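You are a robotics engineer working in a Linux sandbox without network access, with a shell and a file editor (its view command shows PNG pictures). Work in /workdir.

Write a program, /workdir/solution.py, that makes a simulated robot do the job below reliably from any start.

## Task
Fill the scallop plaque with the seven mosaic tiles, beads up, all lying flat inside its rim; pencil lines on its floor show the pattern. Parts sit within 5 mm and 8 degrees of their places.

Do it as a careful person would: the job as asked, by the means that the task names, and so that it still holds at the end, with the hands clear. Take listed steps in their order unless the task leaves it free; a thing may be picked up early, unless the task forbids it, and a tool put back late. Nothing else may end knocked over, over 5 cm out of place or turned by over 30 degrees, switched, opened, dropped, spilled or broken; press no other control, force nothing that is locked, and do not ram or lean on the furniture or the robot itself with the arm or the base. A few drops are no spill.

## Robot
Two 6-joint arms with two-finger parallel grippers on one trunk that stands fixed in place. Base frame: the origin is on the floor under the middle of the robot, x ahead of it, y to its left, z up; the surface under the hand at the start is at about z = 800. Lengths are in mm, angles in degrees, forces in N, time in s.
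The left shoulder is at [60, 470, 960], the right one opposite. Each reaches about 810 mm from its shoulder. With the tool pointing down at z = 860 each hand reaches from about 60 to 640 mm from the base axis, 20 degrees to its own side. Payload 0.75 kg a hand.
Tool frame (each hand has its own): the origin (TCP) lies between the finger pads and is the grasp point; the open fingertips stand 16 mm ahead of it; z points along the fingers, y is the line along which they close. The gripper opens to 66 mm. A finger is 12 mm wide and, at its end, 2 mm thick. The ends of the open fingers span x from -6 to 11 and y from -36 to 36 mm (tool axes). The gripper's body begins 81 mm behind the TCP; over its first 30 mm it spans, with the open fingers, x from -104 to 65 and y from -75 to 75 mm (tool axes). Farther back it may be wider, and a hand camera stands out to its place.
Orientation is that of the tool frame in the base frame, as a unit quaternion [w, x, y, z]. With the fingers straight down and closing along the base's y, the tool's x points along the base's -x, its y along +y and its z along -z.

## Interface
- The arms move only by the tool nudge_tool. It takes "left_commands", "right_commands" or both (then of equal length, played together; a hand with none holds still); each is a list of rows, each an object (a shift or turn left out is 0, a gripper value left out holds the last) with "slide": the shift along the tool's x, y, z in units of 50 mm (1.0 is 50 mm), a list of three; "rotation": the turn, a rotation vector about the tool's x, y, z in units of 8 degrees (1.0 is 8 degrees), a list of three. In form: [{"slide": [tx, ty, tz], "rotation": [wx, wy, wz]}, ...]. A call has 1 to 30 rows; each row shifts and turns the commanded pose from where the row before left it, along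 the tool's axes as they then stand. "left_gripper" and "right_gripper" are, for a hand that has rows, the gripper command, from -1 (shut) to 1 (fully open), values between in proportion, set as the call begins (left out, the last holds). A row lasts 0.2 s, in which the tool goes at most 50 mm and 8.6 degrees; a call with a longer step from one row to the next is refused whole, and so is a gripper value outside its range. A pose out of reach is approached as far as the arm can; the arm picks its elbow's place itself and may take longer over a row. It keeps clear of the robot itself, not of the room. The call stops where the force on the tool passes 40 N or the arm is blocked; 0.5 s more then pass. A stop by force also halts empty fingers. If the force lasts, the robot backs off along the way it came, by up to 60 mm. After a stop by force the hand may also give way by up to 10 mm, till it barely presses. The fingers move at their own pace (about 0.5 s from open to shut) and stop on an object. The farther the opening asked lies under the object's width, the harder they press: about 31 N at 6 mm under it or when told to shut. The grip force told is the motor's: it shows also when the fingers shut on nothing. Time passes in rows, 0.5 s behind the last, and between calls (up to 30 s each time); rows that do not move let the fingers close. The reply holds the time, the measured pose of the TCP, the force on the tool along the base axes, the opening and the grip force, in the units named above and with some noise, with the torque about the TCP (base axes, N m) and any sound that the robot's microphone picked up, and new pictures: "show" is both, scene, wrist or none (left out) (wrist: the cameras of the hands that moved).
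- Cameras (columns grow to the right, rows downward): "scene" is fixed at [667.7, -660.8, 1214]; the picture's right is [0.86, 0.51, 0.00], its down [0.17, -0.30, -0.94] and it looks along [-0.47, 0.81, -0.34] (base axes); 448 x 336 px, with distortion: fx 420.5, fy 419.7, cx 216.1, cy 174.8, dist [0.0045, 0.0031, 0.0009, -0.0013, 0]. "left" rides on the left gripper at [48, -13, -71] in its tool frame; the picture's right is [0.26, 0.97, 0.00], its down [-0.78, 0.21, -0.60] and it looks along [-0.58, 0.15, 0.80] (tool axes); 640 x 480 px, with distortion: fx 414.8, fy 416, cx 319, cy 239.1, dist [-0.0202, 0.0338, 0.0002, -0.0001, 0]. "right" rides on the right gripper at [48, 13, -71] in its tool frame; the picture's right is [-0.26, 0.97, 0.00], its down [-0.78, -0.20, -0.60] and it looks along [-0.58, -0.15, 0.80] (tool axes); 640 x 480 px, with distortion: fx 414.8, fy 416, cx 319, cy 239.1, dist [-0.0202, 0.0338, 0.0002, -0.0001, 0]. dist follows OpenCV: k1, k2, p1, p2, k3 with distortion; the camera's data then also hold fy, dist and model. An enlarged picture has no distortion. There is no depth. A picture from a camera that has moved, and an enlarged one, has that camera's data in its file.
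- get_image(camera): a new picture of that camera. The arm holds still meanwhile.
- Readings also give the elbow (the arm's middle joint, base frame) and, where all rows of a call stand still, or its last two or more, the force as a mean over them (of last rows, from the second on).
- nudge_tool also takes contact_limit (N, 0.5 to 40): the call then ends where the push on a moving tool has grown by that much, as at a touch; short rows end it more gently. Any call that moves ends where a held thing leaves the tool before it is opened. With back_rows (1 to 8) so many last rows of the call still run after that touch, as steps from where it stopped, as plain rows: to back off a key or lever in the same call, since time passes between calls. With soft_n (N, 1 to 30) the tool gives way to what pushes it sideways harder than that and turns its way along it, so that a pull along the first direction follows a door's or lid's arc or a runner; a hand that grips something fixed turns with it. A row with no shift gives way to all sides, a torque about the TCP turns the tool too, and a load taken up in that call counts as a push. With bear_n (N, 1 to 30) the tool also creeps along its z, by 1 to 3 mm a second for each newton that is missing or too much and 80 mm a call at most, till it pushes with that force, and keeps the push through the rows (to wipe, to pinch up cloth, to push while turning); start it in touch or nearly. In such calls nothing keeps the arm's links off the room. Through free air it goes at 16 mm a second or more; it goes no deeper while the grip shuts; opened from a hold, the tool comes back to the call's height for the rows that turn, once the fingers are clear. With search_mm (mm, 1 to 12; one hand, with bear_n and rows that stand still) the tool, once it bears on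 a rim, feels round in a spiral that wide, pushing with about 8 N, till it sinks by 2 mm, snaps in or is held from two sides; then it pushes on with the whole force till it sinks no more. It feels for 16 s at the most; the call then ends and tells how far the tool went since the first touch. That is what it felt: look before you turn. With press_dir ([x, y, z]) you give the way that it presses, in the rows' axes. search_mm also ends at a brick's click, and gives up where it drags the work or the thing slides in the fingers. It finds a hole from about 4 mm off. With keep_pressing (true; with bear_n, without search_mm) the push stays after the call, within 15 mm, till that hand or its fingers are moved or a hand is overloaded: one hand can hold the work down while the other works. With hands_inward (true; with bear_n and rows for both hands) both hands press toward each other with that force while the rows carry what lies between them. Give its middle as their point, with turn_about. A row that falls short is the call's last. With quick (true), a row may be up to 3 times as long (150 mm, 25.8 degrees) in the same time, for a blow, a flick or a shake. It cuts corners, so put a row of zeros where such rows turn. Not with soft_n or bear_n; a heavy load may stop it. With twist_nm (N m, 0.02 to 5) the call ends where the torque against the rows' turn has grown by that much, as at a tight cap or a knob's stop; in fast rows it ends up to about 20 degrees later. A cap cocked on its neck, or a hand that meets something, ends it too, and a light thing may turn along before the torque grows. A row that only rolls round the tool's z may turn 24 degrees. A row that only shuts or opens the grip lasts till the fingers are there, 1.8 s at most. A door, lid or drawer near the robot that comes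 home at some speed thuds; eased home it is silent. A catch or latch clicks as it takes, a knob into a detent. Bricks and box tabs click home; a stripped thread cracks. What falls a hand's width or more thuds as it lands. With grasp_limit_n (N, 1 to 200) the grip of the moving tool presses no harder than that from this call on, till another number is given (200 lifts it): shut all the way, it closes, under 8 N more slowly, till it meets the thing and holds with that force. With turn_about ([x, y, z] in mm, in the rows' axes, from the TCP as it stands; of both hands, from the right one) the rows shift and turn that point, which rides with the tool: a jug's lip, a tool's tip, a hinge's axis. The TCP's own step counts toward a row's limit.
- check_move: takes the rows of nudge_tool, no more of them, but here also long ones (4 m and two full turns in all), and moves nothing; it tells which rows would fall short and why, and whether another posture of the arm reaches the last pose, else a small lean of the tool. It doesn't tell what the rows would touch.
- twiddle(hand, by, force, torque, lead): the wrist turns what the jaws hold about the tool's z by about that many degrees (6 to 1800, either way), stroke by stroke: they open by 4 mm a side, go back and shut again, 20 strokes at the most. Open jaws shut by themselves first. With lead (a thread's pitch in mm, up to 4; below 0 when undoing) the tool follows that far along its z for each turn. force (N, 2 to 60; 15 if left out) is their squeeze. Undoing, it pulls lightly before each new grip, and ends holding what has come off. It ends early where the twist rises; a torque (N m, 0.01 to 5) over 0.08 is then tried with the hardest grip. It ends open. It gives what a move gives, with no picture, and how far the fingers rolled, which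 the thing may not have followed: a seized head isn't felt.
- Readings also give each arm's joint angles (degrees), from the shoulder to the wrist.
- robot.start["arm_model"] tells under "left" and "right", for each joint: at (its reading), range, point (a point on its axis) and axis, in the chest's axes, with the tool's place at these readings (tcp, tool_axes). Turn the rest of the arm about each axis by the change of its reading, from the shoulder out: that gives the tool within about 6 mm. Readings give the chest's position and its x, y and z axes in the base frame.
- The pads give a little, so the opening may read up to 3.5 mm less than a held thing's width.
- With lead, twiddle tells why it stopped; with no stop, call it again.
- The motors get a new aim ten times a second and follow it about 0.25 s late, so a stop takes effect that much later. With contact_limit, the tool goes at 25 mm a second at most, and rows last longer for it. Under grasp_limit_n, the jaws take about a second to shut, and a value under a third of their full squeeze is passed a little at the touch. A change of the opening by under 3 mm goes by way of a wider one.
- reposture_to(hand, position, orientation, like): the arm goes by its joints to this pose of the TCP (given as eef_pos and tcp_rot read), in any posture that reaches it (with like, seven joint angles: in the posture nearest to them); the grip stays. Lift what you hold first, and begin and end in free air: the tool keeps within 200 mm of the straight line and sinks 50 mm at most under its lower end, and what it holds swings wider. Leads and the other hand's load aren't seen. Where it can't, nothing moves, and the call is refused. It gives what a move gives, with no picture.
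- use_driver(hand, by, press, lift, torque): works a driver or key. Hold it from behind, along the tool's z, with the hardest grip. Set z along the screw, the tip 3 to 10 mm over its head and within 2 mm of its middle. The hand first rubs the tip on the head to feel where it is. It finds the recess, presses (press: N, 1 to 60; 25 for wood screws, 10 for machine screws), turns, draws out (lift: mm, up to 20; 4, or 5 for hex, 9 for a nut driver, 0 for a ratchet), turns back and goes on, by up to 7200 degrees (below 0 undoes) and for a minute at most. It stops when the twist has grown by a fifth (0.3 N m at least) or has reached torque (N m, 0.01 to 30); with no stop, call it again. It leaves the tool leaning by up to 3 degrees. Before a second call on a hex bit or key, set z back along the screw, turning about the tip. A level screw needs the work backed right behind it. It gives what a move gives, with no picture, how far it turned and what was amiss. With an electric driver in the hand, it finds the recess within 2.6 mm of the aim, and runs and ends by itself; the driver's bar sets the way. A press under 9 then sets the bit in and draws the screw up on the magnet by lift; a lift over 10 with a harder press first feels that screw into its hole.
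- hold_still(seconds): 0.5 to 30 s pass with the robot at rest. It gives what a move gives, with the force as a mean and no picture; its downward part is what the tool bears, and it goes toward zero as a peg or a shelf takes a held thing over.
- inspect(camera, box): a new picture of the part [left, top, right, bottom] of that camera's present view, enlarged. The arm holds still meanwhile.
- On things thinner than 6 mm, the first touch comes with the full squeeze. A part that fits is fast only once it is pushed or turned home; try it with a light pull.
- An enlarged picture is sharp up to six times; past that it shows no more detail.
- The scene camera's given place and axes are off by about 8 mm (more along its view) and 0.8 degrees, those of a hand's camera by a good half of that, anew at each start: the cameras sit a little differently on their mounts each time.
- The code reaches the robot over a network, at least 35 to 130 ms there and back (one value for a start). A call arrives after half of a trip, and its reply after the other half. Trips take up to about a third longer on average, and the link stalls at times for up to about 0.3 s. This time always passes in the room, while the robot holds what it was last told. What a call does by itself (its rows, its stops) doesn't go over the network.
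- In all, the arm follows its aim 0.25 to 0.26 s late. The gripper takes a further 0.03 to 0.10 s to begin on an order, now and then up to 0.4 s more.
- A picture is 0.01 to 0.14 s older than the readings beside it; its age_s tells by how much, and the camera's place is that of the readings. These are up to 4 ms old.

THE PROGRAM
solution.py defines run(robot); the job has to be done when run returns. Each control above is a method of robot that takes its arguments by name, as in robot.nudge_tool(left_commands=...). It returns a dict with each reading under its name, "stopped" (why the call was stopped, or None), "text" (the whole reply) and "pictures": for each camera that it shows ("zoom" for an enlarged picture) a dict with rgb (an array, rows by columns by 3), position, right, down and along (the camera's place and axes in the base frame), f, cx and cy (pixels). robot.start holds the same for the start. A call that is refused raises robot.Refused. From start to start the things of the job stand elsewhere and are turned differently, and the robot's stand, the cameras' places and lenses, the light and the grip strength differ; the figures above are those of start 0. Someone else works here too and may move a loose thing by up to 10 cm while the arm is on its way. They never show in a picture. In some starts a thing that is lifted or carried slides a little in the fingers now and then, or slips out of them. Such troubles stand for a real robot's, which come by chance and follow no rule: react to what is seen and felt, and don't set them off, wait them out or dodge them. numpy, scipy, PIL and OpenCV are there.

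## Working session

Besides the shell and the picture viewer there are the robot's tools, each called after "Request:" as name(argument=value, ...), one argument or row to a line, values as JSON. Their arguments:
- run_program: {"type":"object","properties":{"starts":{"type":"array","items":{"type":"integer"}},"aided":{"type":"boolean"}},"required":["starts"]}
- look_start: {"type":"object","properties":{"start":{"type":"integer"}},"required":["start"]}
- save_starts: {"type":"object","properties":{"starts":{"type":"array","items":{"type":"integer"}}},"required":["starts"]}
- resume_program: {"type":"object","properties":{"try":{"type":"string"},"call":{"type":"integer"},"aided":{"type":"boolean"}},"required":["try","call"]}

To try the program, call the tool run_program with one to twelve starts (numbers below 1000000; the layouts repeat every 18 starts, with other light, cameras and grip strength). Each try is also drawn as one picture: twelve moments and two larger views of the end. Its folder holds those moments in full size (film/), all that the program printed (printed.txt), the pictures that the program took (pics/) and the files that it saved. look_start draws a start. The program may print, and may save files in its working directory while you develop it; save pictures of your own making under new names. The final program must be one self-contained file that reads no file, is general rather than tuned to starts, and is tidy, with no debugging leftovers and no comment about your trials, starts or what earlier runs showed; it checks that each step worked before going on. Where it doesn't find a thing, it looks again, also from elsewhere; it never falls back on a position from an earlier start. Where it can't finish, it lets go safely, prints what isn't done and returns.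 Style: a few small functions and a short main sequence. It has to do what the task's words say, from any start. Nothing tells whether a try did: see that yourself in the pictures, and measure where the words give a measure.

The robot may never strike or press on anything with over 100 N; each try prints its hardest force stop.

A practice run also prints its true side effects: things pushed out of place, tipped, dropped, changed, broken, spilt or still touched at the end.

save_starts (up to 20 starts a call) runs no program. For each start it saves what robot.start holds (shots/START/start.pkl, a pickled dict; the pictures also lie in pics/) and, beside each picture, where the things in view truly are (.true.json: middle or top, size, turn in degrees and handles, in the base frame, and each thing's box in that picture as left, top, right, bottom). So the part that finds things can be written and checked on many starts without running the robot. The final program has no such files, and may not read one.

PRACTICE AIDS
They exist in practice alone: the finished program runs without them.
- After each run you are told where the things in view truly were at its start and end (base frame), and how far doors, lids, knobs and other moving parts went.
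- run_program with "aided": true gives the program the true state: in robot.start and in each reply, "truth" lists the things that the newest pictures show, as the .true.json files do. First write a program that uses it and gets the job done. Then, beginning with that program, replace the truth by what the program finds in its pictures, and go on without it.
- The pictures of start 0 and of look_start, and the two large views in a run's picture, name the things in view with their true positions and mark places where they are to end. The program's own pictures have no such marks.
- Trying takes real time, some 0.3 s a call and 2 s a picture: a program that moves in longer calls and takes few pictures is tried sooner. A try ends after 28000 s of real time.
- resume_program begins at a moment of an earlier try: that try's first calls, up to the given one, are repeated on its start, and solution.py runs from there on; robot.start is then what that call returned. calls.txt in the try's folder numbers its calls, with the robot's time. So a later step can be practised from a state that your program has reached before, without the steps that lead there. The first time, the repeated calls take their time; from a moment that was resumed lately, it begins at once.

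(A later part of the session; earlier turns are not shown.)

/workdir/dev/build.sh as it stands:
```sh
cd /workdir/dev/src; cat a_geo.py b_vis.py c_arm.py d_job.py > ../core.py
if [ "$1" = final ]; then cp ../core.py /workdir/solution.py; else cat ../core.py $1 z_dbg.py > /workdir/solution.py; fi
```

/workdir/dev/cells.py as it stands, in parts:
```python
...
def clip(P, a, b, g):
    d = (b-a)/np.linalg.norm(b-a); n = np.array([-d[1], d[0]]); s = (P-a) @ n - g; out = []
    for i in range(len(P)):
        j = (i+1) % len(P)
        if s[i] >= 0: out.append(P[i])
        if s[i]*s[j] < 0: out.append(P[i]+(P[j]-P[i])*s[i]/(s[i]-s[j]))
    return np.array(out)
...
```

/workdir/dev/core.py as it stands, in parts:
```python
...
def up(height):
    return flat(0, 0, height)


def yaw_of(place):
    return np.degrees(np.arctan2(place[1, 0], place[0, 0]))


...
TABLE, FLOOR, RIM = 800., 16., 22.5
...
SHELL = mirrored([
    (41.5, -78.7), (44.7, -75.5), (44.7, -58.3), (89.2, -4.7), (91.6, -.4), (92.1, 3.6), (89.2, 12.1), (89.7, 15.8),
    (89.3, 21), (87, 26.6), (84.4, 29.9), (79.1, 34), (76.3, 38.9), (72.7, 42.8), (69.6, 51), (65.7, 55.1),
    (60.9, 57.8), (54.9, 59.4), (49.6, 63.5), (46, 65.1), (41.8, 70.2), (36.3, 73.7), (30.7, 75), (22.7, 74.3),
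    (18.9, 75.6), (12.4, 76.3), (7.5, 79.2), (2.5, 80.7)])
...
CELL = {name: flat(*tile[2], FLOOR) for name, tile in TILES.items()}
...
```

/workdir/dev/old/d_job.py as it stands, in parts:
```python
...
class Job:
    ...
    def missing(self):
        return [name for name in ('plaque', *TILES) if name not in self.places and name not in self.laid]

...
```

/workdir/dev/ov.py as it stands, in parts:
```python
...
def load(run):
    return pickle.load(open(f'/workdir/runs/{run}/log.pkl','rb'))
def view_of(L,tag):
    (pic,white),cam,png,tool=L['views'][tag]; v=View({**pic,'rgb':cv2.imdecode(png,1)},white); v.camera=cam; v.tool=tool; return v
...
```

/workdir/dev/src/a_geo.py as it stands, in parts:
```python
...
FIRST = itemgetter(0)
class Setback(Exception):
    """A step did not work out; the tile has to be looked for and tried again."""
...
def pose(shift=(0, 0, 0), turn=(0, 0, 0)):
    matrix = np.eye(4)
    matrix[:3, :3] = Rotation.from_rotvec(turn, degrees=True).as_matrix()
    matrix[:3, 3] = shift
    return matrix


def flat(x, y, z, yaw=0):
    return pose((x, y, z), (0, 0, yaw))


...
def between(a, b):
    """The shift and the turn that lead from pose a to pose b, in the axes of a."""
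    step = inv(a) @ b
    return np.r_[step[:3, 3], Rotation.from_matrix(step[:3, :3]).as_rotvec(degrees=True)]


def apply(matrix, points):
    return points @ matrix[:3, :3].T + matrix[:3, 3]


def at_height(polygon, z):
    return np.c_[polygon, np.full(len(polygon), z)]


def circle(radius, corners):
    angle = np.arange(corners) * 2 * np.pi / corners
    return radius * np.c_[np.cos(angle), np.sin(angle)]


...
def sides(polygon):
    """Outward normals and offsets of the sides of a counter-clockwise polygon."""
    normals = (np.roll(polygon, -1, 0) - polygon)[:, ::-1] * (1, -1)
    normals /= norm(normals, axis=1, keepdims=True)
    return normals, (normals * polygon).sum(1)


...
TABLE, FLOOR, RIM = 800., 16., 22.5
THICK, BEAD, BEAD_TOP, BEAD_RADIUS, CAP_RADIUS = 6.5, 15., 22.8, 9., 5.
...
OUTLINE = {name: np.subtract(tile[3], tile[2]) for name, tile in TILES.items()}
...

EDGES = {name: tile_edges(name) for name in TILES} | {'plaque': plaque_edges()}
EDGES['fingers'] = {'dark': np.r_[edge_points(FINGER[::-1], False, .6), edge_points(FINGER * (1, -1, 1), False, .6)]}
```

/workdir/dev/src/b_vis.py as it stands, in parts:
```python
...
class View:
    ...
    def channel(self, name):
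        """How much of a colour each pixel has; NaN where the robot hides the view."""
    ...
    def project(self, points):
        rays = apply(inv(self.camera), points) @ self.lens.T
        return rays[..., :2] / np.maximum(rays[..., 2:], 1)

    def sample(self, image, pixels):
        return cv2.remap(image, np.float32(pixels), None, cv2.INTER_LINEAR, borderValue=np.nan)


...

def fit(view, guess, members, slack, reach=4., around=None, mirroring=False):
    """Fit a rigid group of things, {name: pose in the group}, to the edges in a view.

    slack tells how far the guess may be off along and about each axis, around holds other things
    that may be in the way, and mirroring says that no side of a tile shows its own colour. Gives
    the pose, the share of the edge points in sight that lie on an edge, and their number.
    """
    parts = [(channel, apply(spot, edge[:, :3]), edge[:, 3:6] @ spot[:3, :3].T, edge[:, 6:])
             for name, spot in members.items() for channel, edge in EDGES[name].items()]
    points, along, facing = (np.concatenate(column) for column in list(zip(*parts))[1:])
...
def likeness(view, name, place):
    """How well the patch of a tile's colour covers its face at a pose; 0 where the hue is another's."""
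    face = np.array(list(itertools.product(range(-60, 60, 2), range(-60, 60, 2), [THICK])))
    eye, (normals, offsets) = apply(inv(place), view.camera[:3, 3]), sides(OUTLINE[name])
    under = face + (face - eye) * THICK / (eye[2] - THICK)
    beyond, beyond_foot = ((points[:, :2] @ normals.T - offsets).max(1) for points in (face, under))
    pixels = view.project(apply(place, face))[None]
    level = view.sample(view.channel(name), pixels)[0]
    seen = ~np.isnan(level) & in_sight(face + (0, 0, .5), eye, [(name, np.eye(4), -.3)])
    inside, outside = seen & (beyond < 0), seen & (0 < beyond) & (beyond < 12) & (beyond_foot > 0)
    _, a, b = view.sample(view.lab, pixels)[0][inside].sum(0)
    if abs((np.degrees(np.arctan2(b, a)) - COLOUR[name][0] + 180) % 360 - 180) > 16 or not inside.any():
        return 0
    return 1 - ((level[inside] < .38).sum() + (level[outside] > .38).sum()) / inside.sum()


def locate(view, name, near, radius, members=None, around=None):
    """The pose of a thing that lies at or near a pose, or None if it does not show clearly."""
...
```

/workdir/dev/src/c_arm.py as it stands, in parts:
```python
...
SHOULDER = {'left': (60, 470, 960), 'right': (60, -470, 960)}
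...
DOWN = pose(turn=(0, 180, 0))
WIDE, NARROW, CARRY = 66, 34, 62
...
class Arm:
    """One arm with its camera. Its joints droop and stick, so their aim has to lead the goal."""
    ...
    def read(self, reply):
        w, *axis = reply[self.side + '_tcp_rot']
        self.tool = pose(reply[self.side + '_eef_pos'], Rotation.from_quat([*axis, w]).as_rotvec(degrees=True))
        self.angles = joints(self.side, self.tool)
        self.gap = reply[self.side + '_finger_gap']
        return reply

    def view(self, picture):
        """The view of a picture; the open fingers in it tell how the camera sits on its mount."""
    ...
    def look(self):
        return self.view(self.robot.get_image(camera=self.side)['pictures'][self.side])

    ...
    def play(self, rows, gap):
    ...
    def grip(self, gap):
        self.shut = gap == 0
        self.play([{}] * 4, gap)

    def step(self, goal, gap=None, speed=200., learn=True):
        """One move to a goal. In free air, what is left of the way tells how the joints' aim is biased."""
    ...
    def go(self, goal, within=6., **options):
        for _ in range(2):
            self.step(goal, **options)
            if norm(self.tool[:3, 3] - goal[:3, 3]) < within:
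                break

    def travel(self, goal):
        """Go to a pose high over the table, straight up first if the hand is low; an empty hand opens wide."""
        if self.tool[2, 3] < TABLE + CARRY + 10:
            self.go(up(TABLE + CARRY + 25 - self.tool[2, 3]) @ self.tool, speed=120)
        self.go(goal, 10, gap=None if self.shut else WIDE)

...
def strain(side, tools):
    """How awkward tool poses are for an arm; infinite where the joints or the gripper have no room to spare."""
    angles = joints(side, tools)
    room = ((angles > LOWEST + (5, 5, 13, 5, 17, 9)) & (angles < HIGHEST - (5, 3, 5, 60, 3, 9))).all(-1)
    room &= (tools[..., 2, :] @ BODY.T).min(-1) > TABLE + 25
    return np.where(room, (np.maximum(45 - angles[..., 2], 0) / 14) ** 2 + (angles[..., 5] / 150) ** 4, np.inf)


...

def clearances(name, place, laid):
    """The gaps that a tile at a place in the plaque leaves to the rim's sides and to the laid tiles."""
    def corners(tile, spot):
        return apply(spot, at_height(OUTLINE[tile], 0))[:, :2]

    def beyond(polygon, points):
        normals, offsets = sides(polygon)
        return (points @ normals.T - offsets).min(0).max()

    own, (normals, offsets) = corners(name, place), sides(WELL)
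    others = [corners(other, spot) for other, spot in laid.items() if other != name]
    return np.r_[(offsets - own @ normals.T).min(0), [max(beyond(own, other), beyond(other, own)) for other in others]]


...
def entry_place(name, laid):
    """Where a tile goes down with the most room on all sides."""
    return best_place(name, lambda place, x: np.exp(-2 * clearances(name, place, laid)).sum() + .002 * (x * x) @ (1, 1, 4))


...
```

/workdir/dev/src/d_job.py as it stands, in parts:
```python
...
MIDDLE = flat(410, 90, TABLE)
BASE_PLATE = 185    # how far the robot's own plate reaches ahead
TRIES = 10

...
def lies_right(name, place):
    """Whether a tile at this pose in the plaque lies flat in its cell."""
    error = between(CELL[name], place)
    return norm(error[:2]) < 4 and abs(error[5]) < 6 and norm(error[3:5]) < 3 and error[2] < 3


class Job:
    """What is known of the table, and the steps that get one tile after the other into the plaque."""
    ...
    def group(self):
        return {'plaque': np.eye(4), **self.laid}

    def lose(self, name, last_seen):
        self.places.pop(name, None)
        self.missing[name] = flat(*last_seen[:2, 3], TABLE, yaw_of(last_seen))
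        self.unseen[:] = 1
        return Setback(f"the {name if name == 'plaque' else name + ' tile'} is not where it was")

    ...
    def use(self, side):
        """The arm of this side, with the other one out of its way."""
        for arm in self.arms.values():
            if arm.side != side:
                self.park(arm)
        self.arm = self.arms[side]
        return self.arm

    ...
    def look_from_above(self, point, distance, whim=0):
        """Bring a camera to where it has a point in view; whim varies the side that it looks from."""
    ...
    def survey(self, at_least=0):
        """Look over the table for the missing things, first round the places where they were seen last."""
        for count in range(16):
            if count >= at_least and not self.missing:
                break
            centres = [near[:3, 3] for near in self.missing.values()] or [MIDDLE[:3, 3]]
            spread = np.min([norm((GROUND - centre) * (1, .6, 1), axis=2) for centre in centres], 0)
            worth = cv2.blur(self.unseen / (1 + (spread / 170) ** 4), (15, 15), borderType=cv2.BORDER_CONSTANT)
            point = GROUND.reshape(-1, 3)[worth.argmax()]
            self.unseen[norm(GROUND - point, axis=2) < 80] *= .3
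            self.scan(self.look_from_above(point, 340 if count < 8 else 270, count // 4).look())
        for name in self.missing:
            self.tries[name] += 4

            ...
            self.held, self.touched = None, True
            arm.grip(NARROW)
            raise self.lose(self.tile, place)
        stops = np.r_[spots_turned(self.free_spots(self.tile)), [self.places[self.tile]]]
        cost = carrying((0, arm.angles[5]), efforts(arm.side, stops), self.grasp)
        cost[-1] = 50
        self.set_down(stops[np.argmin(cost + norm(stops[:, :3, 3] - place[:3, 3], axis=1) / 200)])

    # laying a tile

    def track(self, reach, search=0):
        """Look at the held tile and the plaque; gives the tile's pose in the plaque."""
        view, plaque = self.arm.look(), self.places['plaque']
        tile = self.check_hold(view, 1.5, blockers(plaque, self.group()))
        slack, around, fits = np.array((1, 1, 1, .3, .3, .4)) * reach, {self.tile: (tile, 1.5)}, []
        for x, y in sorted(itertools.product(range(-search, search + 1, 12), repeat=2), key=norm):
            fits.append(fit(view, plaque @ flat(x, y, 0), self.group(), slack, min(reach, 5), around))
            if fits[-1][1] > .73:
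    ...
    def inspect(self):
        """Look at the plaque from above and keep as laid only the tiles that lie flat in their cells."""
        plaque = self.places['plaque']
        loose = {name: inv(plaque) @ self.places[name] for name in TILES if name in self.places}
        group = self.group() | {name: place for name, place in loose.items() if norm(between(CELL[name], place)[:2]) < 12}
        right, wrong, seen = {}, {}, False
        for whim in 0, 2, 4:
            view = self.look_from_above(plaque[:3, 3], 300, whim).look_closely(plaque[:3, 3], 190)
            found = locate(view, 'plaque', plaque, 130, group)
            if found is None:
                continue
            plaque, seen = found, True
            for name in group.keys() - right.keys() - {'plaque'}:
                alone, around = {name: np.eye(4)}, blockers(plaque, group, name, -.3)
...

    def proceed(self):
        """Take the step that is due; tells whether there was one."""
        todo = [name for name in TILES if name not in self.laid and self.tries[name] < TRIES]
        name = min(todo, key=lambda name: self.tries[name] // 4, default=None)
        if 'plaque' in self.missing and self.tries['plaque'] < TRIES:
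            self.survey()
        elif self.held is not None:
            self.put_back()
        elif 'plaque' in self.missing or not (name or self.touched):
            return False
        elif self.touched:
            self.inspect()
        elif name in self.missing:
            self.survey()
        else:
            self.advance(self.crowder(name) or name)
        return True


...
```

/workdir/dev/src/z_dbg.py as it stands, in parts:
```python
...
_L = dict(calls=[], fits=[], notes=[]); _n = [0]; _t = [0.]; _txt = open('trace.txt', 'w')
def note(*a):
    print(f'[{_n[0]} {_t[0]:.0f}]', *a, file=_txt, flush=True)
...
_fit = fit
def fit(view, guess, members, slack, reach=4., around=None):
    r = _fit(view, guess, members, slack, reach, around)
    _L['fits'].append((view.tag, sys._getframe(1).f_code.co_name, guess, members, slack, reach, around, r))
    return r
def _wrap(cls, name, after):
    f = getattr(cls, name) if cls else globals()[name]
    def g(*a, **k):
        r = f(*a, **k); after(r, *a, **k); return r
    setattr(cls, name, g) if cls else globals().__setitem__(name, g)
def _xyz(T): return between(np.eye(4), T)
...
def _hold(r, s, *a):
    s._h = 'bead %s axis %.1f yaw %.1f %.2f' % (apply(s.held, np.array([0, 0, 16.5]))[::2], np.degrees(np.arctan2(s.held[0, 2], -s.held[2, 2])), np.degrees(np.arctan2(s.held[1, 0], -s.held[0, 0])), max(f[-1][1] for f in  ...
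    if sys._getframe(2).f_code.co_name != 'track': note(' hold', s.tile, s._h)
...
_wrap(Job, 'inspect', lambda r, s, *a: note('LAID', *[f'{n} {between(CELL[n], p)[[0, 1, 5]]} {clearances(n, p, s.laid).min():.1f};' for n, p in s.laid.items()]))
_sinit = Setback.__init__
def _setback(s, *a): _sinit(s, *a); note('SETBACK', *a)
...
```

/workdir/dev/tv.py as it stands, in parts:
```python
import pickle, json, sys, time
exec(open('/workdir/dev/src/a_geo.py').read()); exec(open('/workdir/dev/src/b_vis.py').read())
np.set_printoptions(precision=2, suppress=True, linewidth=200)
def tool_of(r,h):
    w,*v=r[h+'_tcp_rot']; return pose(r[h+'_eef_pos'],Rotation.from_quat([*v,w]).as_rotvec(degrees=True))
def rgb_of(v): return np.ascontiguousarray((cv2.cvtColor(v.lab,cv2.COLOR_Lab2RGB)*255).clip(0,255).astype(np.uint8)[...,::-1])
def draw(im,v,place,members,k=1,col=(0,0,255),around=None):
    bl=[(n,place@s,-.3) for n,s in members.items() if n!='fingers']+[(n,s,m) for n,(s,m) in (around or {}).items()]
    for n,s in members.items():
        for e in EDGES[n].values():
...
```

View /workdir/dev/v.png

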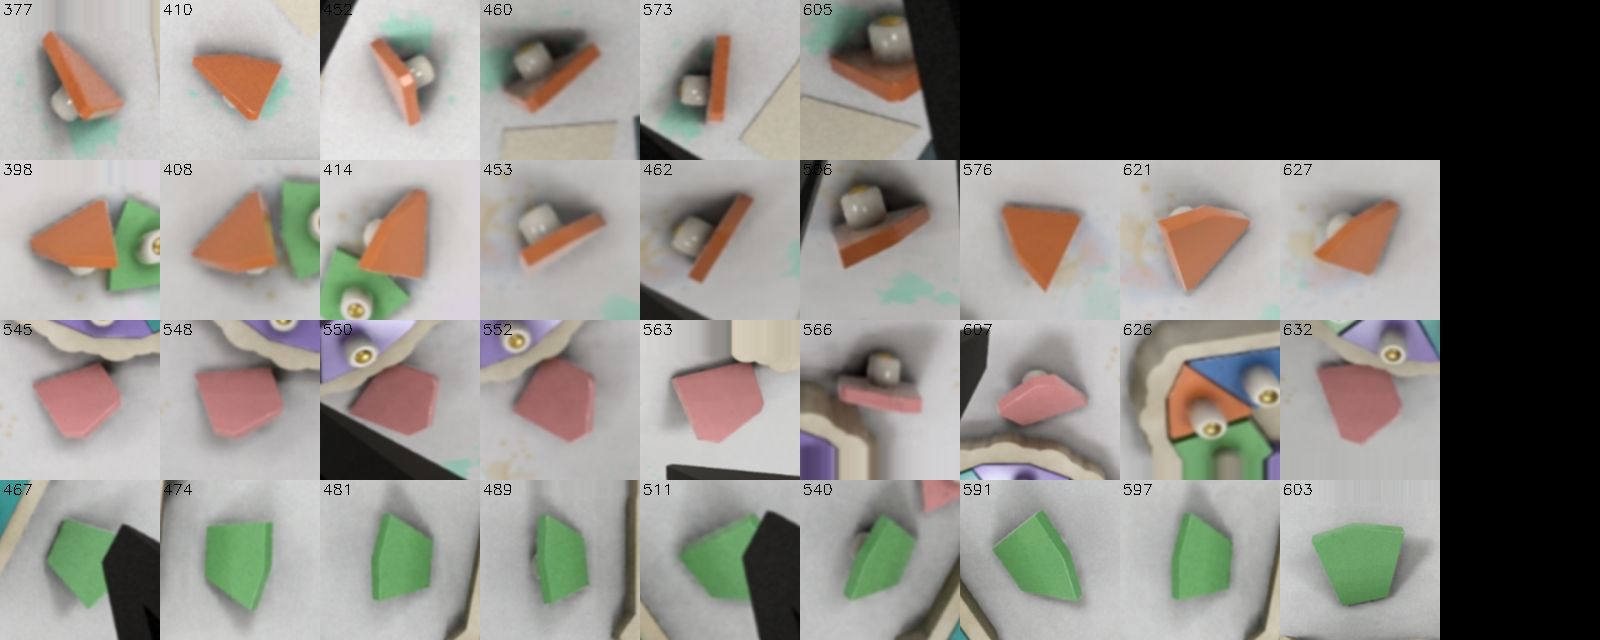

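```bash
cd /workdir/dev; python - <<'E'
a=open('src/a_geo.py').read()
a=a.replace('''    return points @ matrix[:3, :3].T + matrix[:3, 3]
''','''    return points @ matrix[:3, :3].T + matrix[:3, 3]
''')
a=a.replace('''EDGES = {name''','''def overturned(name):
    """The poses in which a tile can lie bead down, on the bead and on one of its sides."""
    poses = []
    for (x, y), offset in zip(*sides(OUTLINE[name])):
        slope = np.degrees(np.arctan2(BEAD_TOP - THICK, offset - .8 * BEAD_RADIUS))
        rest = pose(turn=(0, 180 - slope, 0)) @ flat(-offset, 0, -THICK, -np.degrees(np.arctan2(y, x)))
        poses += [flat(0, 0, 0, yaw) @ rest for yaw in range(0, 360, 5)]
    return np.array(poses)


EDGES = {name''',1)
open('src/a_geo.py','w').write(a)
s=open('src/b_vis.py').read()
s=s.rstrip('\n')+'''


def colour_patch(view, name, near):
    """The outline of the largest patch of a tile's colour near a point, and where on the table it is."""
    patches = cv2.findContours(np.uint8(view.channel(name) > .45), cv2.RETR_EXTERNAL, cv2.CHAIN_APPROX_NONE)[0]
    found = []
    for patch in patches:
        ray = view.camera[:3, :3] @ inv(view.lens) @ np.r_[patch[:, 0].mean(0), 1]
        depth = (TABLE + 15 - view.camera[2, 3]) / ray[2]
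        point, area = view.camera[:3, 3] + depth * ray, cv2.contourArea(patch) * (depth / view.lens[0, 0]) ** 2
        if 200 < area < 4000 and depth > 0:
            found.append((area / (1 + (norm(point - near) / 80) ** 4), patch[:, 0], point))
    if not found:
        raise Setback(f'the {name} tile is nowhere to be seen')
    return max(found, key=FIRST)[1:]


def match_overturned(view, name, near):
    """For each way that a tile can lie bead down: its pose, and how badly it then covers the patch of its colour."""
    patch, point = colour_patch(view, name, near)
    ways = circle(1, 24)
    ways = ways[~np.isnan(view.sample(view.channel(name), [patch[(patch @ ways.T).argmax(0)] + 3 * ways])[0])]
    extent, scale = (patch @ ways.T).max(0) + .5, apply(inv(view.camera), point)[2] / view.lens[0, 0]
    rows = np.c_[ways, (ways @ view.lens[:2, 2] - extent) / view.lens[0, 0]] @ view.camera[:3, :3].T
    places = flat(*point[:2], TABLE) @ overturned(name)
    corners = np.array([(x, y, z, 1) for x, y in OUTLINE[name] for z in (0, THICK)])
    for _ in range(6):
        spots = (corners @ places.transpose(0, 2, 1))[..., :3]
        error = np.c_[(extent - (view.project(spots) @ ways.T).max(1)) * scale, .3 * (TABLE - spots[..., 2].min(1))]
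        places[:, :3, 3] += error @ np.linalg.pinv(np.r_[rows, [(0, 0, .3)]]).T
    return places, (error ** 2).mean(1)
'''
open('src/b_vis.py','w').write(s)
E
cat > o2.py <<'E'
from ov import *
K=pickle.load(open('over.pkl','rb')); tot={}; ims=[]
for run,t,name,xy,rec in K:
    v=view_of({'views':{t:rec}},t); t0=time.time()
    try: P,c=match_overturned(v,name,np.r_[xy,815])
    except Setback as e: print(run,t,e); continue
    tot[run]=tot.get(run,0)+np.minimum(c,9); i=c.argmin(); j=tot[run].argmin()
    d=lambda i:'side %d yaw %3d slope %2.0f rms %.1f'%(i//72,i%72*5,np.degrees(np.arccos(-P[i][2,2])),c[i]**.5)
    print(run[4:],t[0],d(i),'|',d(j),P[j][:3,3].round(),'%.2f'%(time.time()-t0))
E
python o2.py
```

```text
start1 377 side 1 yaw 215 slope 55 rms 1.6 | side 1 yaw 215 slope 55 rms 1.6 [545. 337. 803.] 0.02
start1 385 side 1 yaw 210 slope 55 rms 0.7 | side 1 yaw 210 slope 55 rms 0.7 [554. 331. 814.] 0.01
start1 410 side 1 yaw 210 slope 55 rms 0.8 | side 1 yaw 210 slope 55 rms 0.8 [551. 333. 813.] 0.01
start1 449 side 5 yaw 210 slope 58 rms 0.5 | side 1 yaw 210 slope 55 rms 0.9 [549. 341. 809.] 0.02
start1 452 side 1 yaw 210 slope 55 rms 1.2 | side 1 yaw 210 slope 55 rms 1.2 [548. 340. 808.] 0.01
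start1 458 side 1 yaw 210 slope 55 rms 1.4 | side 1 yaw 210 slope 55 rms 1.4 [552. 334. 804.] 0.02
start1 460 side 3 yaw 225 slope 53 rms 0.7 | side 1 yaw 210 slope 55 rms 3.8 [557. 350. 792.] 0.01
start1 569 side 1 yaw 215 slope 55 rms 1.6 | side 1 yaw 210 slope 55 rms 1.6 [546. 335. 803.] 0.02
start1 573 side 5 yaw 215 slope 58 rms 0.7 | side 1 yaw 210 slope 55 rms 2.0 [544. 341. 802.] 0.02
start1 579 side 1 yaw 215 slope 55 rms 1.1 | side 1 yaw 210 slope 55 rms 1.2 [559. 327. 817.] 0.02
start1 605 side 1 yaw 210 slope 55 rms 1.5 | side 1 yaw 210 slope 55 rms 1.5 [543. 343. 817.] 0.02
start1 645 side 5 yaw 210 slope 58 rms 0.5 | side 1 yaw 210 slope 55 rms 1.0 [550. 342. 807.] 0.02
start4 398 side 3 yaw 255 slope 53 rms 1.5 | side 3 yaw 255 slope 53 rms 1.5 [467. 149. 802.] 0.01
start4 404 side 3 yaw 255 slope 53 rms 1.0 | side 3 yaw 255 slope 53 rms 1.0 [475. 140. 809.] 0.01
start4 406 side 3 yaw 255 slope 53 rms 0.4 | side 3 yaw 255 slope 53 rms 0.4 [473. 145. 824.] 0.01
start4 408 side 3 yaw 255 slope 53 rms 1.5 | side 3 yaw 255 slope 53 rms 1.5 [464. 147. 803.] 0.01
start4 410 side 3 yaw 255 slope 53 rms 0.9 | side 3 yaw 255 slope 53 rms 0.9 [470. 137. 810.] 0.01
start4 412 side 3 yaw 255 slope 53 rms 0.5 | side 3 yaw 255 slope 53 rms 0.5 [470. 147. 814.] 0.01
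start4 414 side 3 yaw 255 slope 53 rms 1.3 | side 3 yaw 255 slope 53 rms 1.3 [467. 146. 805.] 0.01
start4 418 side 1 yaw  25 slope 55 rms 0.9 | side 3 yaw 255 slope 53 rms 1.2 [472. 142. 806.] 0.01
start4 422 side 5 yaw 260 slope 58 rms 1.8 | side 3 yaw 255 slope 53 rms 2.0 [465. 153. 806.] 0.01
start4 453 side 3 yaw 240 slope 53 rms 2.3 | side 3 yaw 255 slope 53 rms 3.4 [468. 165. 792.] 0.02
start4 456 side 3 yaw 245 slope 53 rms 1.7 | side 3 yaw 255 slope 53 rms 2.3 [462. 154. 802.] 0.02
start4 458 side 3 yaw 250 slope 53 rms 2.0 | side 3 yaw 255 slope 53 rms 2.0 [465. 169. 795.] 0.01
start4 462 side 5 yaw 245 slope 58 rms 1.3 | side 3 yaw 255 slope 53 rms 2.1 [464. 169. 796.] 0.01
start4 491 side 3 yaw 255 slope 53 rms 2.3 | side 3 yaw 255 slope 53 rms 2.3 [471. 179. 793.] 0.01
start4 493 side 3 yaw 255 slope 53 rms 1.7 | side 3 yaw 255 slope 53 rms 1.7 [472. 174. 798.] 0.01
start4 506 side 3 yaw 255 slope 53 rms 1.7 | side 3 yaw 255 slope 53 rms 1.7 [477. 178. 798.] 0.02
start4 537 side 3 yaw 235 slope 53 rms 2.5 | side 3 yaw 255 slope 53 rms 3.6 [467. 165. 791.] 0.01
start4 574 side 3 yaw 245 slope 53 rms 1.5 | side 3 yaw 255 slope 53 rms 2.1 [462. 154. 803.] 0.01
start4 576 side 3 yaw 245 slope 53 rms 1.0 | side 3 yaw 250 slope 53 rms 1.1 [469. 144. 808.] 0.01
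start4 591 side 0 yaw 250 slope 51 rms 0.3 | side 3 yaw 250 slope 53 rms 0.4 [459. 163. 818.] 0.02
start4 618 side 3 yaw 235 slope 53 rms 2.3 | side 3 yaw 250 slope 53 rms 3.0 [467. 164. 795.] 0.01
start4 621 side 3 yaw 250 slope 53 rms 0.9 | side 3 yaw 250 slope 53 rms 0.9 [468. 156. 811.] 0.01
start4 623 side 3 yaw 245 slope 53 rms 1.4 | side 3 yaw 250 slope 53 rms 1.4 [465. 153. 805.] 0.01
start4 625 side 3 yaw 235 slope 53 rms 2.8 | side 3 yaw 250 slope 53 rms 3.4 [465. 163. 789.] 0.01
start4 627 side 3 yaw 250 slope 53 rms 1.4 | side 3 yaw 250 slope 53 rms 1.4 [468. 152. 806.] 0.01
start4 629 side 3 yaw 230 slope 53 rms 4.5 | side 3 yaw 250 slope 53 rms 5.2 [463. 165. 778.] 0.01
start4 645 side 1 yaw 235 slope 55 rms 1.3 | side 3 yaw 250 slope 53 rms 2.9 [470. 165. 803.] 0.01
start5 545 side 0 yaw  65 slope 49 rms 0.7 | side 0 yaw  65 slope 49 rms 0.7 [472. 169. 816.] 0.01
start5 548 side 0 yaw  65 slope 49 rms 0.8 | side 0 yaw  65 slope 49 rms 0.8 [475. 174. 814.] 0.01
start5 550 side 0 yaw  60 slope 49 rms 0.9 | side 0 yaw  60 slope 49 rms 0.9 [495. 164. 824.] 0.02
start5 552 side 0 yaw  60 slope 49 rms 0.6 | side 0 yaw  60 slope 49 rms 0.6 [493. 169. 821.] 0.02
start5 563 side 0 yaw  55 slope 49 rms 0.6 | side 0 yaw  60 slope 49 rms 1.0 [455. 157. 819.] 0.01
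start5 566 side 0 yaw  60 slope 49 rms 1.2 | side 0 yaw  60 slope 49 rms 1.2 [449. 174. 807.] 0.01
start5 607 side 0 yaw  60 slope 49 rms 1.1 | side 0 yaw  60 slope 49 rms 1.1 [465. 160. 816.] 0.01
start5 626 side 2 yaw 330 slope 37 rms 5.4 | side 0 yaw  60 slope 49 rms 8.3 [427.  90. 753.] 0.02
start5 632 side 0 yaw  55 slope 49 rms 1.7 | side 0 yaw  60 slope 49 rms 1.8 [470. 138. 803.] 0.02
start8 467 side 3 yaw 130 slope 42 rms 0.5 | side 3 yaw 130 slope 42 rms 0.5 [301. 169. 818.] 0.02
start8 470 side 3 yaw 130 slope 42 rms 0.6 | side 3 yaw 130 slope 42 rms 0.6 [303. 173. 815.] 0.01
start8 472 side 3 yaw 130 slope 42 rms 0.4 | side 3 yaw 130 slope 42 rms 0.4 [295. 170. 820.] 0.01
start8 474 side 3 yaw 130 slope 42 rms 0.4 | side 3 yaw 130 slope 42 rms 0.4 [297. 165. 821.] 0.01
start8 476 side 3 yaw 130 slope 42 rms 0.6 | side 3 yaw 130 slope 42 rms 0.6 [305. 170. 815.] 0.02
start8 479 side 3 yaw 130 slope 42 rms 0.4 | side 3 yaw 130 slope 42 rms 0.4 [292. 174. 820.] 0.02
start8 481 side 3 yaw 130 slope 42 rms 0.6 | side 3 yaw 130 slope 42 rms 0.6 [288. 174. 817.] 0.01
start8 483 side 3 yaw 130 slope 42 rms 0.9 | side 3 yaw 130 slope 42 rms 0.9 [282. 169. 816.] 0.01
start8 487 side 4 yaw 135 slope 49 rms 1.3 | side 3 yaw 130 slope 42 rms 1.9 [276. 159. 812.] 0.01
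start8 489 side 3 yaw 130 slope 42 rms 0.7 | side 3 yaw 130 slope 42 rms 0.7 [289. 172. 816.] 0.01
start8 491 side 3 yaw 130 slope 42 rms 0.5 | side 3 yaw 130 slope 42 rms 0.5 [278. 175. 819.] 0.01
start8 505 side 3 yaw 130 slope 42 rms 0.3 | side 3 yaw 130 slope 42 rms 0.3 [296. 164. 822.] 0.01
start8 511 side 3 yaw 130 slope 42 rms 0.7 | side 3 yaw 130 slope 42 rms 0.7 [296. 165. 817.] 0.01
start8 513 side 3 yaw 130 slope 42 rms 0.4 | side 3 yaw 130 slope 42 rms 0.4 [295. 170. 820.] 0.01
start8 538 side 3 yaw 130 slope 42 rms 0.7 | side 3 yaw 130 slope 42 rms 0.7 [289. 175. 817.] 0.01
start8 540 side 3 yaw 130 slope 42 rms 0.7 | side 3 yaw 130 slope 42 rms 0.7 [283. 171. 817.] 0.01
start8 544 side 4 yaw 135 slope 49 rms 1.6 | side 3 yaw 130 slope 42 rms 1.7 [277. 160. 809.] 0.01
start8 546 side 3 yaw 130 slope 42 rms 0.4 | side 3 yaw 130 slope 42 rms 0.4 [290. 182. 820.] 0.01
start8 591 side 3 yaw 130 slope 42 rms 0.4 | side 3 yaw 130 slope 42 rms 0.4 [294. 169. 821.] 0.01
start8 593 side 3 yaw 130 slope 42 rms 0.4 | side 3 yaw 130 slope 42 rms 0.4 [293. 163. 821.] 0.01
start8 595 side 3 yaw 130 slope 42 rms 0.5 | side 3 yaw 130 slope 42 rms 0.5 [290. 174. 820.] 0.01
start8 597 side 3 yaw 130 slope 42 rms 0.6 | side 3 yaw 130 slope 42 rms 0.6 [288. 174. 818.] 0.01
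start8 599 side 3 yaw 130 slope 42 rms 0.6 | side 3 yaw 130 slope 42 rms 0.6 [294. 175. 817.] 0.01
start8 601 side 3 yaw 130 slope 42 rms 0.4 | side 3 yaw 130 slope 42 rms 0.4 [298. 165. 821.] 0.02
start8 603 side 3 yaw 130 slope 42 rms 0.5 | side 3 yaw 130 slope 42 rms 0.5 [291. 172. 819.] 0.02
start8 605 side 3 yaw 130 slope 42 rms 0.6 | side 3 yaw 130 slope 42 rms 0.6 [287. 168. 819.] 0.01
start8 609 side 3 yaw 125 slope 42 rms 0.6 | side 3 yaw 130 slope 42 rms 0.6 [293. 172. 817.] 0.01
```

```bash
cd /workdir/dev; cat > o3.py <<'E'
from ov import *
import glob,os,re
def bead(view,name,place):
    ring=np.r_[at_height(circle(7.2,16),BEAD_TOP-1),at_height(circle(6,16),BEAD-2)]
    l=view.sample(view.channel(name),view.project(apply(place,ring))[None])[0]
    return np.nanmean(l[:16]), np.nanmean(l)
K=pickle.load(open('over.pkl','rb'))
for run,t,name,xy,rec in K:
    v=view_of({'views':{t:rec}},t); p=locate(v,name,flat(*xy,800),130)
    if p is not None: print(run,t[0],name,np.round(bead(v,name,p),2),np.round([likeness(v,name,p)],2))
D={}
for f in sorted(glob.glob('/workdir/runs/01[68]_*')):
    L=load(os.path.basename(f)); want={(int(m[1]),m[2]):np.array(m[3].split(),float) for m in re.finditer(r'\[(\d+) \d+\]  locate (\w+) \[(.*?)\]',open(f+'/trace.txt').read()) if m[2]!='plaque'}
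    for t,fn,guess,members,slack,reach,around,r in L['fits']:
        name=list(members)[0]
        if fn=='locate' and (t[0],name) in want and norm(between(np.eye(4),r[0])-want[t[0],name])<.15:
            v=view_of(L,t); D.setdefault(name,[]).append((*bead(v,name,r[0]),r[1],likeness(v,name,r[0]),os.path.basename(f),t[0])); del want[t[0],name]
for n,d in D.items():
    a=np.array([x[:4] for x in d]); print(n,len(d),np.percentile(a[:,0],[50,90,100]),np.percentile(a[:,1],[50,90,100]),'share',np.percentile(a[:,2],[0,5,50]),'alike',np.percentile(a[:,3],[0,5,50]),[(x[4],x[5],round(float(x[0]),2)) for x in d if x[0]>.5])
E
python o3.py
```

```text
016_start4 404 orange [0.67 0.82] [0.87]
016_start4 410 orange [0.99 0.99] [0.93]
016_start4 418 orange [0.94 0.94] [0.9]
016_start4 576 orange [1.02 1.02] [0.93]
016_start5 632 pink [0.96 0.95] [0.77]
016_start8 467 green [1.07 1.06] [0.93]
016_start8 470 green [0.99 0.99] [0.95]
016_start8 476 green [1.13 1.13] [0.9]
016_start8 511 green [1.06 1.06] [0.88]
016_start8 546 green [1.07 1.07] [0.97]
016_start8 593 green [1.13 1.15] [0.88]
016_start8 601 green [1.13 1.13] [0.87]
blue 50 [0.   0.01 0.09] [0.   0.01 0.05] share [0.65 0.74 0.86] alike [0.51 0.74 0.98] []
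orange 45 [nan nan nan] [nan nan nan] share [0.63 0.65 0.8 ] alike [0.55 0.68 0.95] [('016_start4', 404, 0.67), ('016_start4', 410, 0.99), ('016_start4', 418, 0.93), ('016_start4', 576, 1.02)]
yellow 53 [0.14 0.19 0.22] [0.24 0.29 0.3 ] share [0.71 0.75 0.83] alike [0.74 0.91 0.98] []
teal 63 [0.   0.02 0.06] [0.   0.02 0.03] share [0.61 0.74 0.85] alike [0.55 0.9  0.98] []
green 49 [0.11 1.06 1.13] [0.09 1.08 1.15] share [0.59 0.59 0.83] alike [0.79 0.84 0.97] [('016_start8', 470, 0.99), ('016_start8', 476, 1.13), ('016_start8', 511, 1.06), ('016_start8', 546, 1.07), ('016_start8', 593, 1.13), ('016_start8', 597, 1.12), ('016_start8', 601, 1.13), ('016_start8', 605, 1.06), ('016_start8', 607, 1.03), ('016_start8', 609, 1.03)]
pink 40 [0.03 0.1  0.14] [0.03 0.11 0.15] share [0.64 0.69 0.81] alike [0.6  0.72 0.98] []
purple 51 [0.   0.01 0.03] [0.   0.01 0.02] share [0.74 0.76 0.84] alike [0.92 0.94 0.98] []/workdir/dev/o3.py:6: RuntimeWarning: Mean of empty slice
  return np.nanmean(l[:16]), np.nanmean(l)
```

```bash
cd /workdir/dev; python - <<'E'
s=open('src/b_vis.py').read()
s=s.replace('''    """How well the patch of a tile's colour covers its face at a pose; 0 where the hue is another's."""
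''','''    """How well the patch of a tile's colour covers its face at a pose; 0 with another hue or with no bead."""
    bead = view.project(apply(place, at_height(circle(.8 * BEAD_RADIUS, 16), BEAD_TOP - 1)))
    if (view.sample(view.channel(name), bead[None]) > .5).mean() > .45:
        return 0
''')
s=s.replace("np.uint8(view.channel(name) > .45)","np.uint8(view.channel(name) > .38)")
open('src/b_vis.py','w').write(s)

c=open('src/c_arm.py').read()
c=c.replace('''def clearances(name''','''def raised_edge(name, place):
    """The top of an overturned tile, with x toward the side of its bead, and the tile's length below it."""
    corners = apply(place, at_height(OUTLINE[name], THICK / 2))
    top = np.average(corners, 0, np.exp((corners[:, 2] - TABLE) / 4))
    return flat(*top, np.degrees(np.arctan2(place[1, 2], place[0, 2]))), (top[2] - corners[:, 2].min()) / norm(place[:2, 2])


def pinch(edge, lean, spin, back=0, aside=0):
    """The tool pose round a raised edge, or drawn back from it and aside to have the tile in view."""
    return edge @ pose(turn=(0, lean, 0)) @ flat(-aside, 0, back, spin) @ DOWN @ flat(.4 * aside - 3, 0, -2)


def plan_righting(edge):
    """The arm, its lean and spin at the raised edge, and the turn after which it lets the tile tip over."""
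    def cost(side, lean, spin, turn):
        tools = pinch(edge, lean, spin), pinch(edge, lean, spin, 75, 50), pinch(edge @ flat(0, 0, 0, turn), -30, spin)
        return strain(side, np.array(tools)).max() + (35 - lean) / 4 + abs(turn - 180) / 30

    plan = min(itertools.product(SHOULDER, (35, 25, 15), (90, -90), range(0, 360, 30)), key=lambda plan: cost(*plan))
    if not np.isfinite(cost(*plan)):
        raise Setback('an overturned tile is out of reach')
    return plan


def clearances(name''',1)
open('src/c_arm.py','w').write(c)

s=open('src/d_job.py').read()
s=s.replace('''    # laying a tile
''','''    def sight_overturned(self, name, misfits):
        """Look at a tile that lies bead down, add the view to the others, and give its raised edge."""
        places, misfit = match_overturned(self.arm.look(), name, self.missing[name][:3, 3])
        misfits.append(misfit.clip(0, 9))
        best = np.sum(misfits, 0).argmin()
        if len(misfits) > 3 and np.median(misfits, 0)[best] > 4:
            raise Setback(f'the {name} tile does not lie bead down')
        self.lose(name, places[best])
        return raised_edge(name, places[best])

    def turn_over(self, name):
        """Right a tile that lies bead down: pinch its raised edge, swing it round and let it tip over."""
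        misfits = []
        for distance, whim in (340, 0), (250, 4), (250, 4):
            self.look_from_above(self.missing[name][:3, 3], distance, whim)
            edge, length = self.sight_overturned(name, misfits)
        side, lean, spin, turn = plan_righting(edge)
        arm = self.use(side)
        for back, aside in (100, 65), (75, 50):
            arm.travel(pinch(edge, lean, spin, back, aside))
            edge, length = self.sight_overturned(name, misfits)
        self.touched = True
        for back in 40, 15, 0:
            arm.go(pinch(edge, lean, spin, back), gap=44, speed=100)
        release = pinch(flat(*edge[:2, 3], TABLE + .87 * length + 6, yaw_of(edge) + turn), -30, spin)
        try:
            arm.grip(0)
            if arm.gap < 2:
                raise Setback(f'the fingers missed the edge of the {name} tile')
            for goal in up(75) @ arm.tool, up(65) @ release, up(20) @ release, release:
                arm.go(goal, speed=100)
        finally:
            arm.grip(50)
            arm.step(arm.tool @ flat(0, 0, -45), speed=60)

    # laying a tile
''')
s=s.replace("self.tries[name] += 4","self.tries[name] += 3").replace("TRIES = 10","TRIES = 12")
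s=s.replace('''        elif name in self.missing:
            self.survey()
''','''        elif name in self.missing:
            self.survey()
            if name in self.missing:
                self.turn_over(name)
''')
s=s.replace('''        name = min(todo, key=lambda name: self.tries[name] // 4, default=None)
''','''        name = min(todo, key=self.urgency, default=None)
''')
s=s.replace('''    def proceed(self):''','''    def urgency(self, name):
        """Tiles that lie askew in the plaque come first, the last one handled before the others; troublesome ones wait."""
        apart = name not in self.places or norm(self.places[name][:2, 3] - self.places.get('plaque', MIDDLE)[:2, 3]) > 100
        return self.tries[name] // 4, apart, apart or name != self.tile

    def proceed(self):''')
s=s.replace('''        group = self.group() | {name: place for name, place in loose.items() if norm(between(CELL[name], place)[:2]) < 12}
''','''        group = self.group() | {name: place if lies_right(name, place) else CELL[name]
                                for name, place in loose.items() if norm(between(CELL[name], place)[:2]) < 12}
''')
open('src/d_job.py','w').write(s)

d=open('src/z_dbg.py').read()
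d=d.replace("def fit(view, guess, members, slack, reach=4., around=None):\n    r = _fit(view, guess, members, slack, reach, around)","def fit(view, guess, members, slack, reach=4., around=None, mirroring=False):\n    r = _fit(view, guess, members, slack, reach, around, mirroring)")
d=d.replace("_L['fits'][-7:]","_L['fits'][-8:]")
d=d.replace("_sinit = Setback","""_wrap(Job, 'sight_overturned', lambda r, s, name, m: note(' OVER', name, _xyz(r[0])[[0, 1, 2, 5]], 'len %.0f' % r[1], 'side', np.sum(m, 0).argmin() // 72, 'rms', np.sqrt(np.array(m)[:, np.sum(m, 0).argmin()])))
_wrap(None, 'plan_righting', lambda r, *a: note('RIGHTING', r))
_wrap(Arm, 'grip', lambda r, s, gap: note('      grip', gap, s.gap))
_sinit = Setback""")
open('src/z_dbg.py','w').write(d)
E
cat > src/x_flip.py <<'E'

# ---- development only: drop tiles on the rim's outer edge
_D = dict(count={}, rng=None, flipped=set())
_lay, _turn, _survey = Job.lay, Job.turn_over, Job.survey
def _lay2(s):
    if _D['rng'] is None: _D['rng'] = np.random.default_rng(int(s.arms['left'].robot.start['left_eef_pos'][0] * 10))
    n = _D['count'][s.tile] = _D['count'].get(s.tile, 0) + 1
    if n > 2 or s.tile in _D['flipped']: return _lay(s)
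    entry = entry_place(s.tile, s.laid); _L['aim'] = entry
    s.arm.travel(up(CARRY - 10) @ s.places['plaque'] @ entry @ inv(s.held)); s.touched = True; s.track(14, search=48)
    for i in _D['rng'].permutation(len(SHELL)):
        p = SHELL[i] * (1 + 4 / norm(SHELL[i])); goal = up(CARRY - 5) @ s.places['plaque'] @ flat(*p, FLOOR) @ inv(s.held)
        if np.isfinite(strain(s.arm.side, goal[None]))[0] and goal[0, 3] > 290 and all(norm(q[:2, 3] - goal[:2, 3]) > 100 for k, q in s.places.items() if k not in ('plaque', s.tile)): break
    else: return _lay(s)
    s.arm.travel(goal); note('DROP', s.tile, goal[:3, 3]); s.arm.play([{}] * 3, 26); s.arm.play([{}] * 3, 0); s.tries[s.tile] = 0
    raise Setback('dropped')
def _turn2(s, name):
    _D['flipped'].add(name); note('TURN', name); s.tries[name] = max(s.tries[name] - 1, 0)
    try: _turn(s, name)
    finally: s.arm.robot.get_image(camera='scene')
_grip = Arm.grip
def _grip2(s, gap):
    if sys._getframe(1).f_code.co_name in ('turn_over', 'g') and sys._getframe(2).f_code.co_name in ('turn_over', '_turn2'):
        s.look(); _grip(s, gap); s.look()
    else: _grip(s, gap)
Job.lay, Job.turn_over, Arm.grip = _lay2, _turn2, _grip2
E
sh build.sh x_flip.py; sed -i 's/for count in range(16):/for count in range(6):/' ../solution.py
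cat > o4.py <<'E'
exec(open('/workdir/dev/core.py').read())
import time
for xy in (300,100),(400,0),(450,200),(550,50),(550,300),(620,200),(300,-100),(480,-80):
    out=[]
    for yaw in range(0,360,30):
        try: p=plan_righting(flat(*xy,838,yaw)); out.append('%s%d/%d'%(p[0][0],p[1],p[3]))
        except Setback: out.append('--')
    print(xy,*out)
E
python o4.py
```

```text
(300, 100) l35/180 l35/180 l35/150 l35/120 l15/150 l25/210 l35/210 r35/180 r35/180 l35/180 l35/180 l35/180
(400, 0) -- l15/240 l35/210 l35/180 l25/180 l35/180 l35/150 r35/180 r25/180 r35/180 r35/150 r15/120
(450, 200) l35/180 l35/180 l35/180 l35/210 l25/180 l15/150 l35/180 l35/210 l35/180 l35/180 l25/180 l25/180
(550, 50) -- -- -- l35/210 l35/180 l35/180 l35/180 -- -- -- -- --
(550, 300) l15/240 l25/210 l35/180 l35/150 l35/180 l25/210 l25/180 l35/150 l35/210 l35/180 l25/150 l15/120
(620, 200) -- -- -- l35/210 l35/180 l35/180 l35/180 l35/180 -- -- -- --
(300, -100) r35/180 r35/180 r35/180 r35/180 l35/180 l35/180 r35/150 r25/150 r15/210 r35/240 r35/210 r35/180
(480, -80) -- -- -- -- l35/180 r35/210 r35/180 r25/180 r35/180 r35/180 r35/150 r15/120
```

Request:
run_program(
  starts=[1,4],
)

```text
start 1: the program ran to its end; ended at 1495 s after 1010 calls; force stops 0; side effects: none; picture: runs/019_start1/film.png
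truly, at the start (base frame, mm): scallop plaque middle [459.0, 196.0, 811.0], turned -99.0 degrees; yellow mosaic tile middle [467.0, -23.0, 812.0], turned -56.0 degrees; teal mosaic tile middle [349.0, -114.0, 812.0], turned 90.0 degrees; pink mosaic tile middle [366.0, 369.0, 812.0], turned 76.0 degrees; blue mosaic tile middle [521.0, 362.0, 812.0], turned -10.0 degrees; purple mosaic tile middle [345.0, 5.0, 812.0], turned 106.0 degrees; green mosaic tile middle [314.0, 218.0, 812.0], turned 152.0 degrees; orange mosaic tile middle [531.0, 454.0, 812.0], turned -57.0 degrees; dark tag with a powdered star middle [655.0, 445.0, 801.0], turned -81.0 degrees; cream chipboard tag middle [655.0, 350.0, 801.0], turned -94.0 degrees; printed sheet of ice creams middle [712.0, 67.0, 801.0], its own corners [[663.0, 109.0, 800.0], [661.0, 29.0, 800.0], [761.0, 26.0, 800.0], [763.0, 106.0, 800.0]], 100% lying open; pale pink flower middle [748.0, -115.0, 827.0], turned -90.0 degrees
truly, at the end (base frame, mm): scallop plaque middle [460.0, 196.0, 811.0], turned -99.0 degrees; yellow mosaic tile middle [595.0, 211.0, 811.0], turned -99.0 degrees; teal mosaic tile middle [457.0, 249.0, 828.0], turned -99.0 degrees; pink mosaic tile middle [455.0, 200.0, 828.0], turned -99.0 degrees; blue mosaic tile middle [434.0, 148.0, 828.0], turned -99.0 degrees; purple mosaic tile middle [505.0, 231.0, 828.0], turned -98.0 degrees; green mosaic tile middle [496.0, 176.0, 828.0], turned -99.0 degrees; orange mosaic tile middle [483.0, 141.0, 828.0], turned -99.0 degrees; glue cap middle [560.0, -400.0, 813.0], turned -90.0 degrees; bottle of craft glue middle [626.0, -486.0, 887.0], turned -70.0 degrees; wide flat brush middle [603.0, -598.0, 804.0], turned -9.0 degrees; round brush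 middle [596.0, -617.0, 803.0], turned -6.0 degrees; silver filigree bead middle [642.0, -388.0, 828.0], turned 137.0 degrees; pearl middle [647.0, -400.0, 824.0], turned -10.0 degrees; black brush in the water pot middle [668.0, -529.0, 863.0], turned 53.0 degrees; pearl middle [656.0, -422.0, 827.0], turned 71.0 degrees
truly, parts that move: switch of the heat tool slides from 0 (shut) to 10 (open) mm: 0 at the start, 0 to 0 on the way, 0 at the end
dropped
the yellow tile is not where it was
an overturned tile is out of reach
an overturned tile is out of reach
dropped
the teal tile is not where it was
dropped
the teal tile is not where it was
dropped
the blue tile is not where it was
the blue tile does not lie bead down
the blue tile does not lie bead down
dropped
the purple tile is not where it was
dropped
the purple tile is not where it was
dropped
the orange tile is not where it was
dropped
the green tile is not where it was
the fingers missed the edge of the green tile
dropped
the pink tile is not where it was
the pink tile is not where it was
the pink tile is not where it was
the pink tile is not where it was
dropped
the pink tile is not where it was
Not done: these tiles are not in their cells: yellow.
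calls 1009 robot s 1495.0 real s 2436 cpu 183

start 4: the program ran to its end; ended at 1540 s after 941 calls; force stops 0; side effects: none; picture: runs/019_start4/film.png
truly, at the start (base frame, mm): scallop plaque middle [322.0, 81.0, 811.0], turned -75.0 degrees; yellow mosaic tile middle [266.0, -170.0, 812.0], turned -61.0 degrees; teal mosaic tile middle [389.0, -270.0, 812.0], turned -50.0 degrees; pink mosaic tile middle [255.0, 290.0, 812.0], turned 70.0 degrees; blue mosaic tile middle [411.0, 267.0, 812.0], turned -160.0 degrees; purple mosaic tile middle [362.0, -119.0, 812.0], turned 133.0 degrees; green mosaic tile middle [501.0, 114.0, 812.0], turned 41.0 degrees; orange mosaic tile middle [478.0, 350.0, 812.0], turned 90.0 degrees; cream chipboard tag middle [605.0, 250.0, 801.0], turned -94.0 degrees
truly, at the end (base frame, mm): scallop plaque middle [324.0, 79.0, 811.0], turned -75.0 degrees; yellow mosaic tile middle [424.0, -6.0, 814.0], turned 155.0 degrees; teal mosaic tile middle [486.0, 43.0, 808.0], turned -116.0 degrees; pink mosaic tile middle [319.0, 80.0, 828.0], turned -75.0 degrees; blue mosaic tile middle [322.0, 235.0, 812.0], turned 132.0 degrees; purple mosaic tile middle [352.0, 129.0, 828.0], turned -75.0 degrees; green mosaic tile middle [365.0, 75.0, 828.0], turned -75.0 degrees; orange mosaic tile middle [366.0, 38.0, 828.0], turned -75.0 degrees; glue cap middle [510.0, -500.0, 813.0], turned -90.0 degrees; bottle of craft glue middle [576.0, -586.0, 887.0], turned -70.0 degrees; silver filigree bead middle [592.0, -488.0, 828.0], turned 137.0 degrees; pearl middle [594.0, -511.0, 825.0], turned -19.0 degrees; pearl middle [594.0, -524.0, 827.0], turned 66.0 degrees; pearl middle [597.0, -500.0, 824.0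], turned -10.0 degrees; pearl middle [608.0, -496.0, 829.0], turned 18.0 degrees; pearl middle [606.0, -522.0, 827.0], turned 71.0 degrees
truly, parts that move: switch of the heat tool slides from 0 (shut) to 10 (open) mm: 0 at the start, 0 to 0 on the way, 0 at the end
dropped
the yellow tile is not where it was
the yellow tile is not where it was
the yellow tile does not lie bead down
the yellow tile does not lie bead down
dropped
the teal tile is not where it was
the teal tile is not where it was
the teal tile needs another grasp
dropped
the teal tile is not where it was
the teal tile does not lie bead down
the teal tile does not lie bead down
dropped
the blue tile is not where it was
the blue tile does not lie bead down
the blue tile does not lie bead down
dropped
the purple tile is not where it was
dropped
the purple tile is not where it was
dropped
the orange tile is not where it was
the orange tile does not lie bead down
dropped
the green tile is not where it was
the fingers missed the edge of the green tile
dropped
the pink tile is not where it was
dropped
the pink tile is not where it was
Not done: these tiles are not in their cells: yellow, teal, blue.
calls 941 robot s 1540.0 real s 2418 cpu 206
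```

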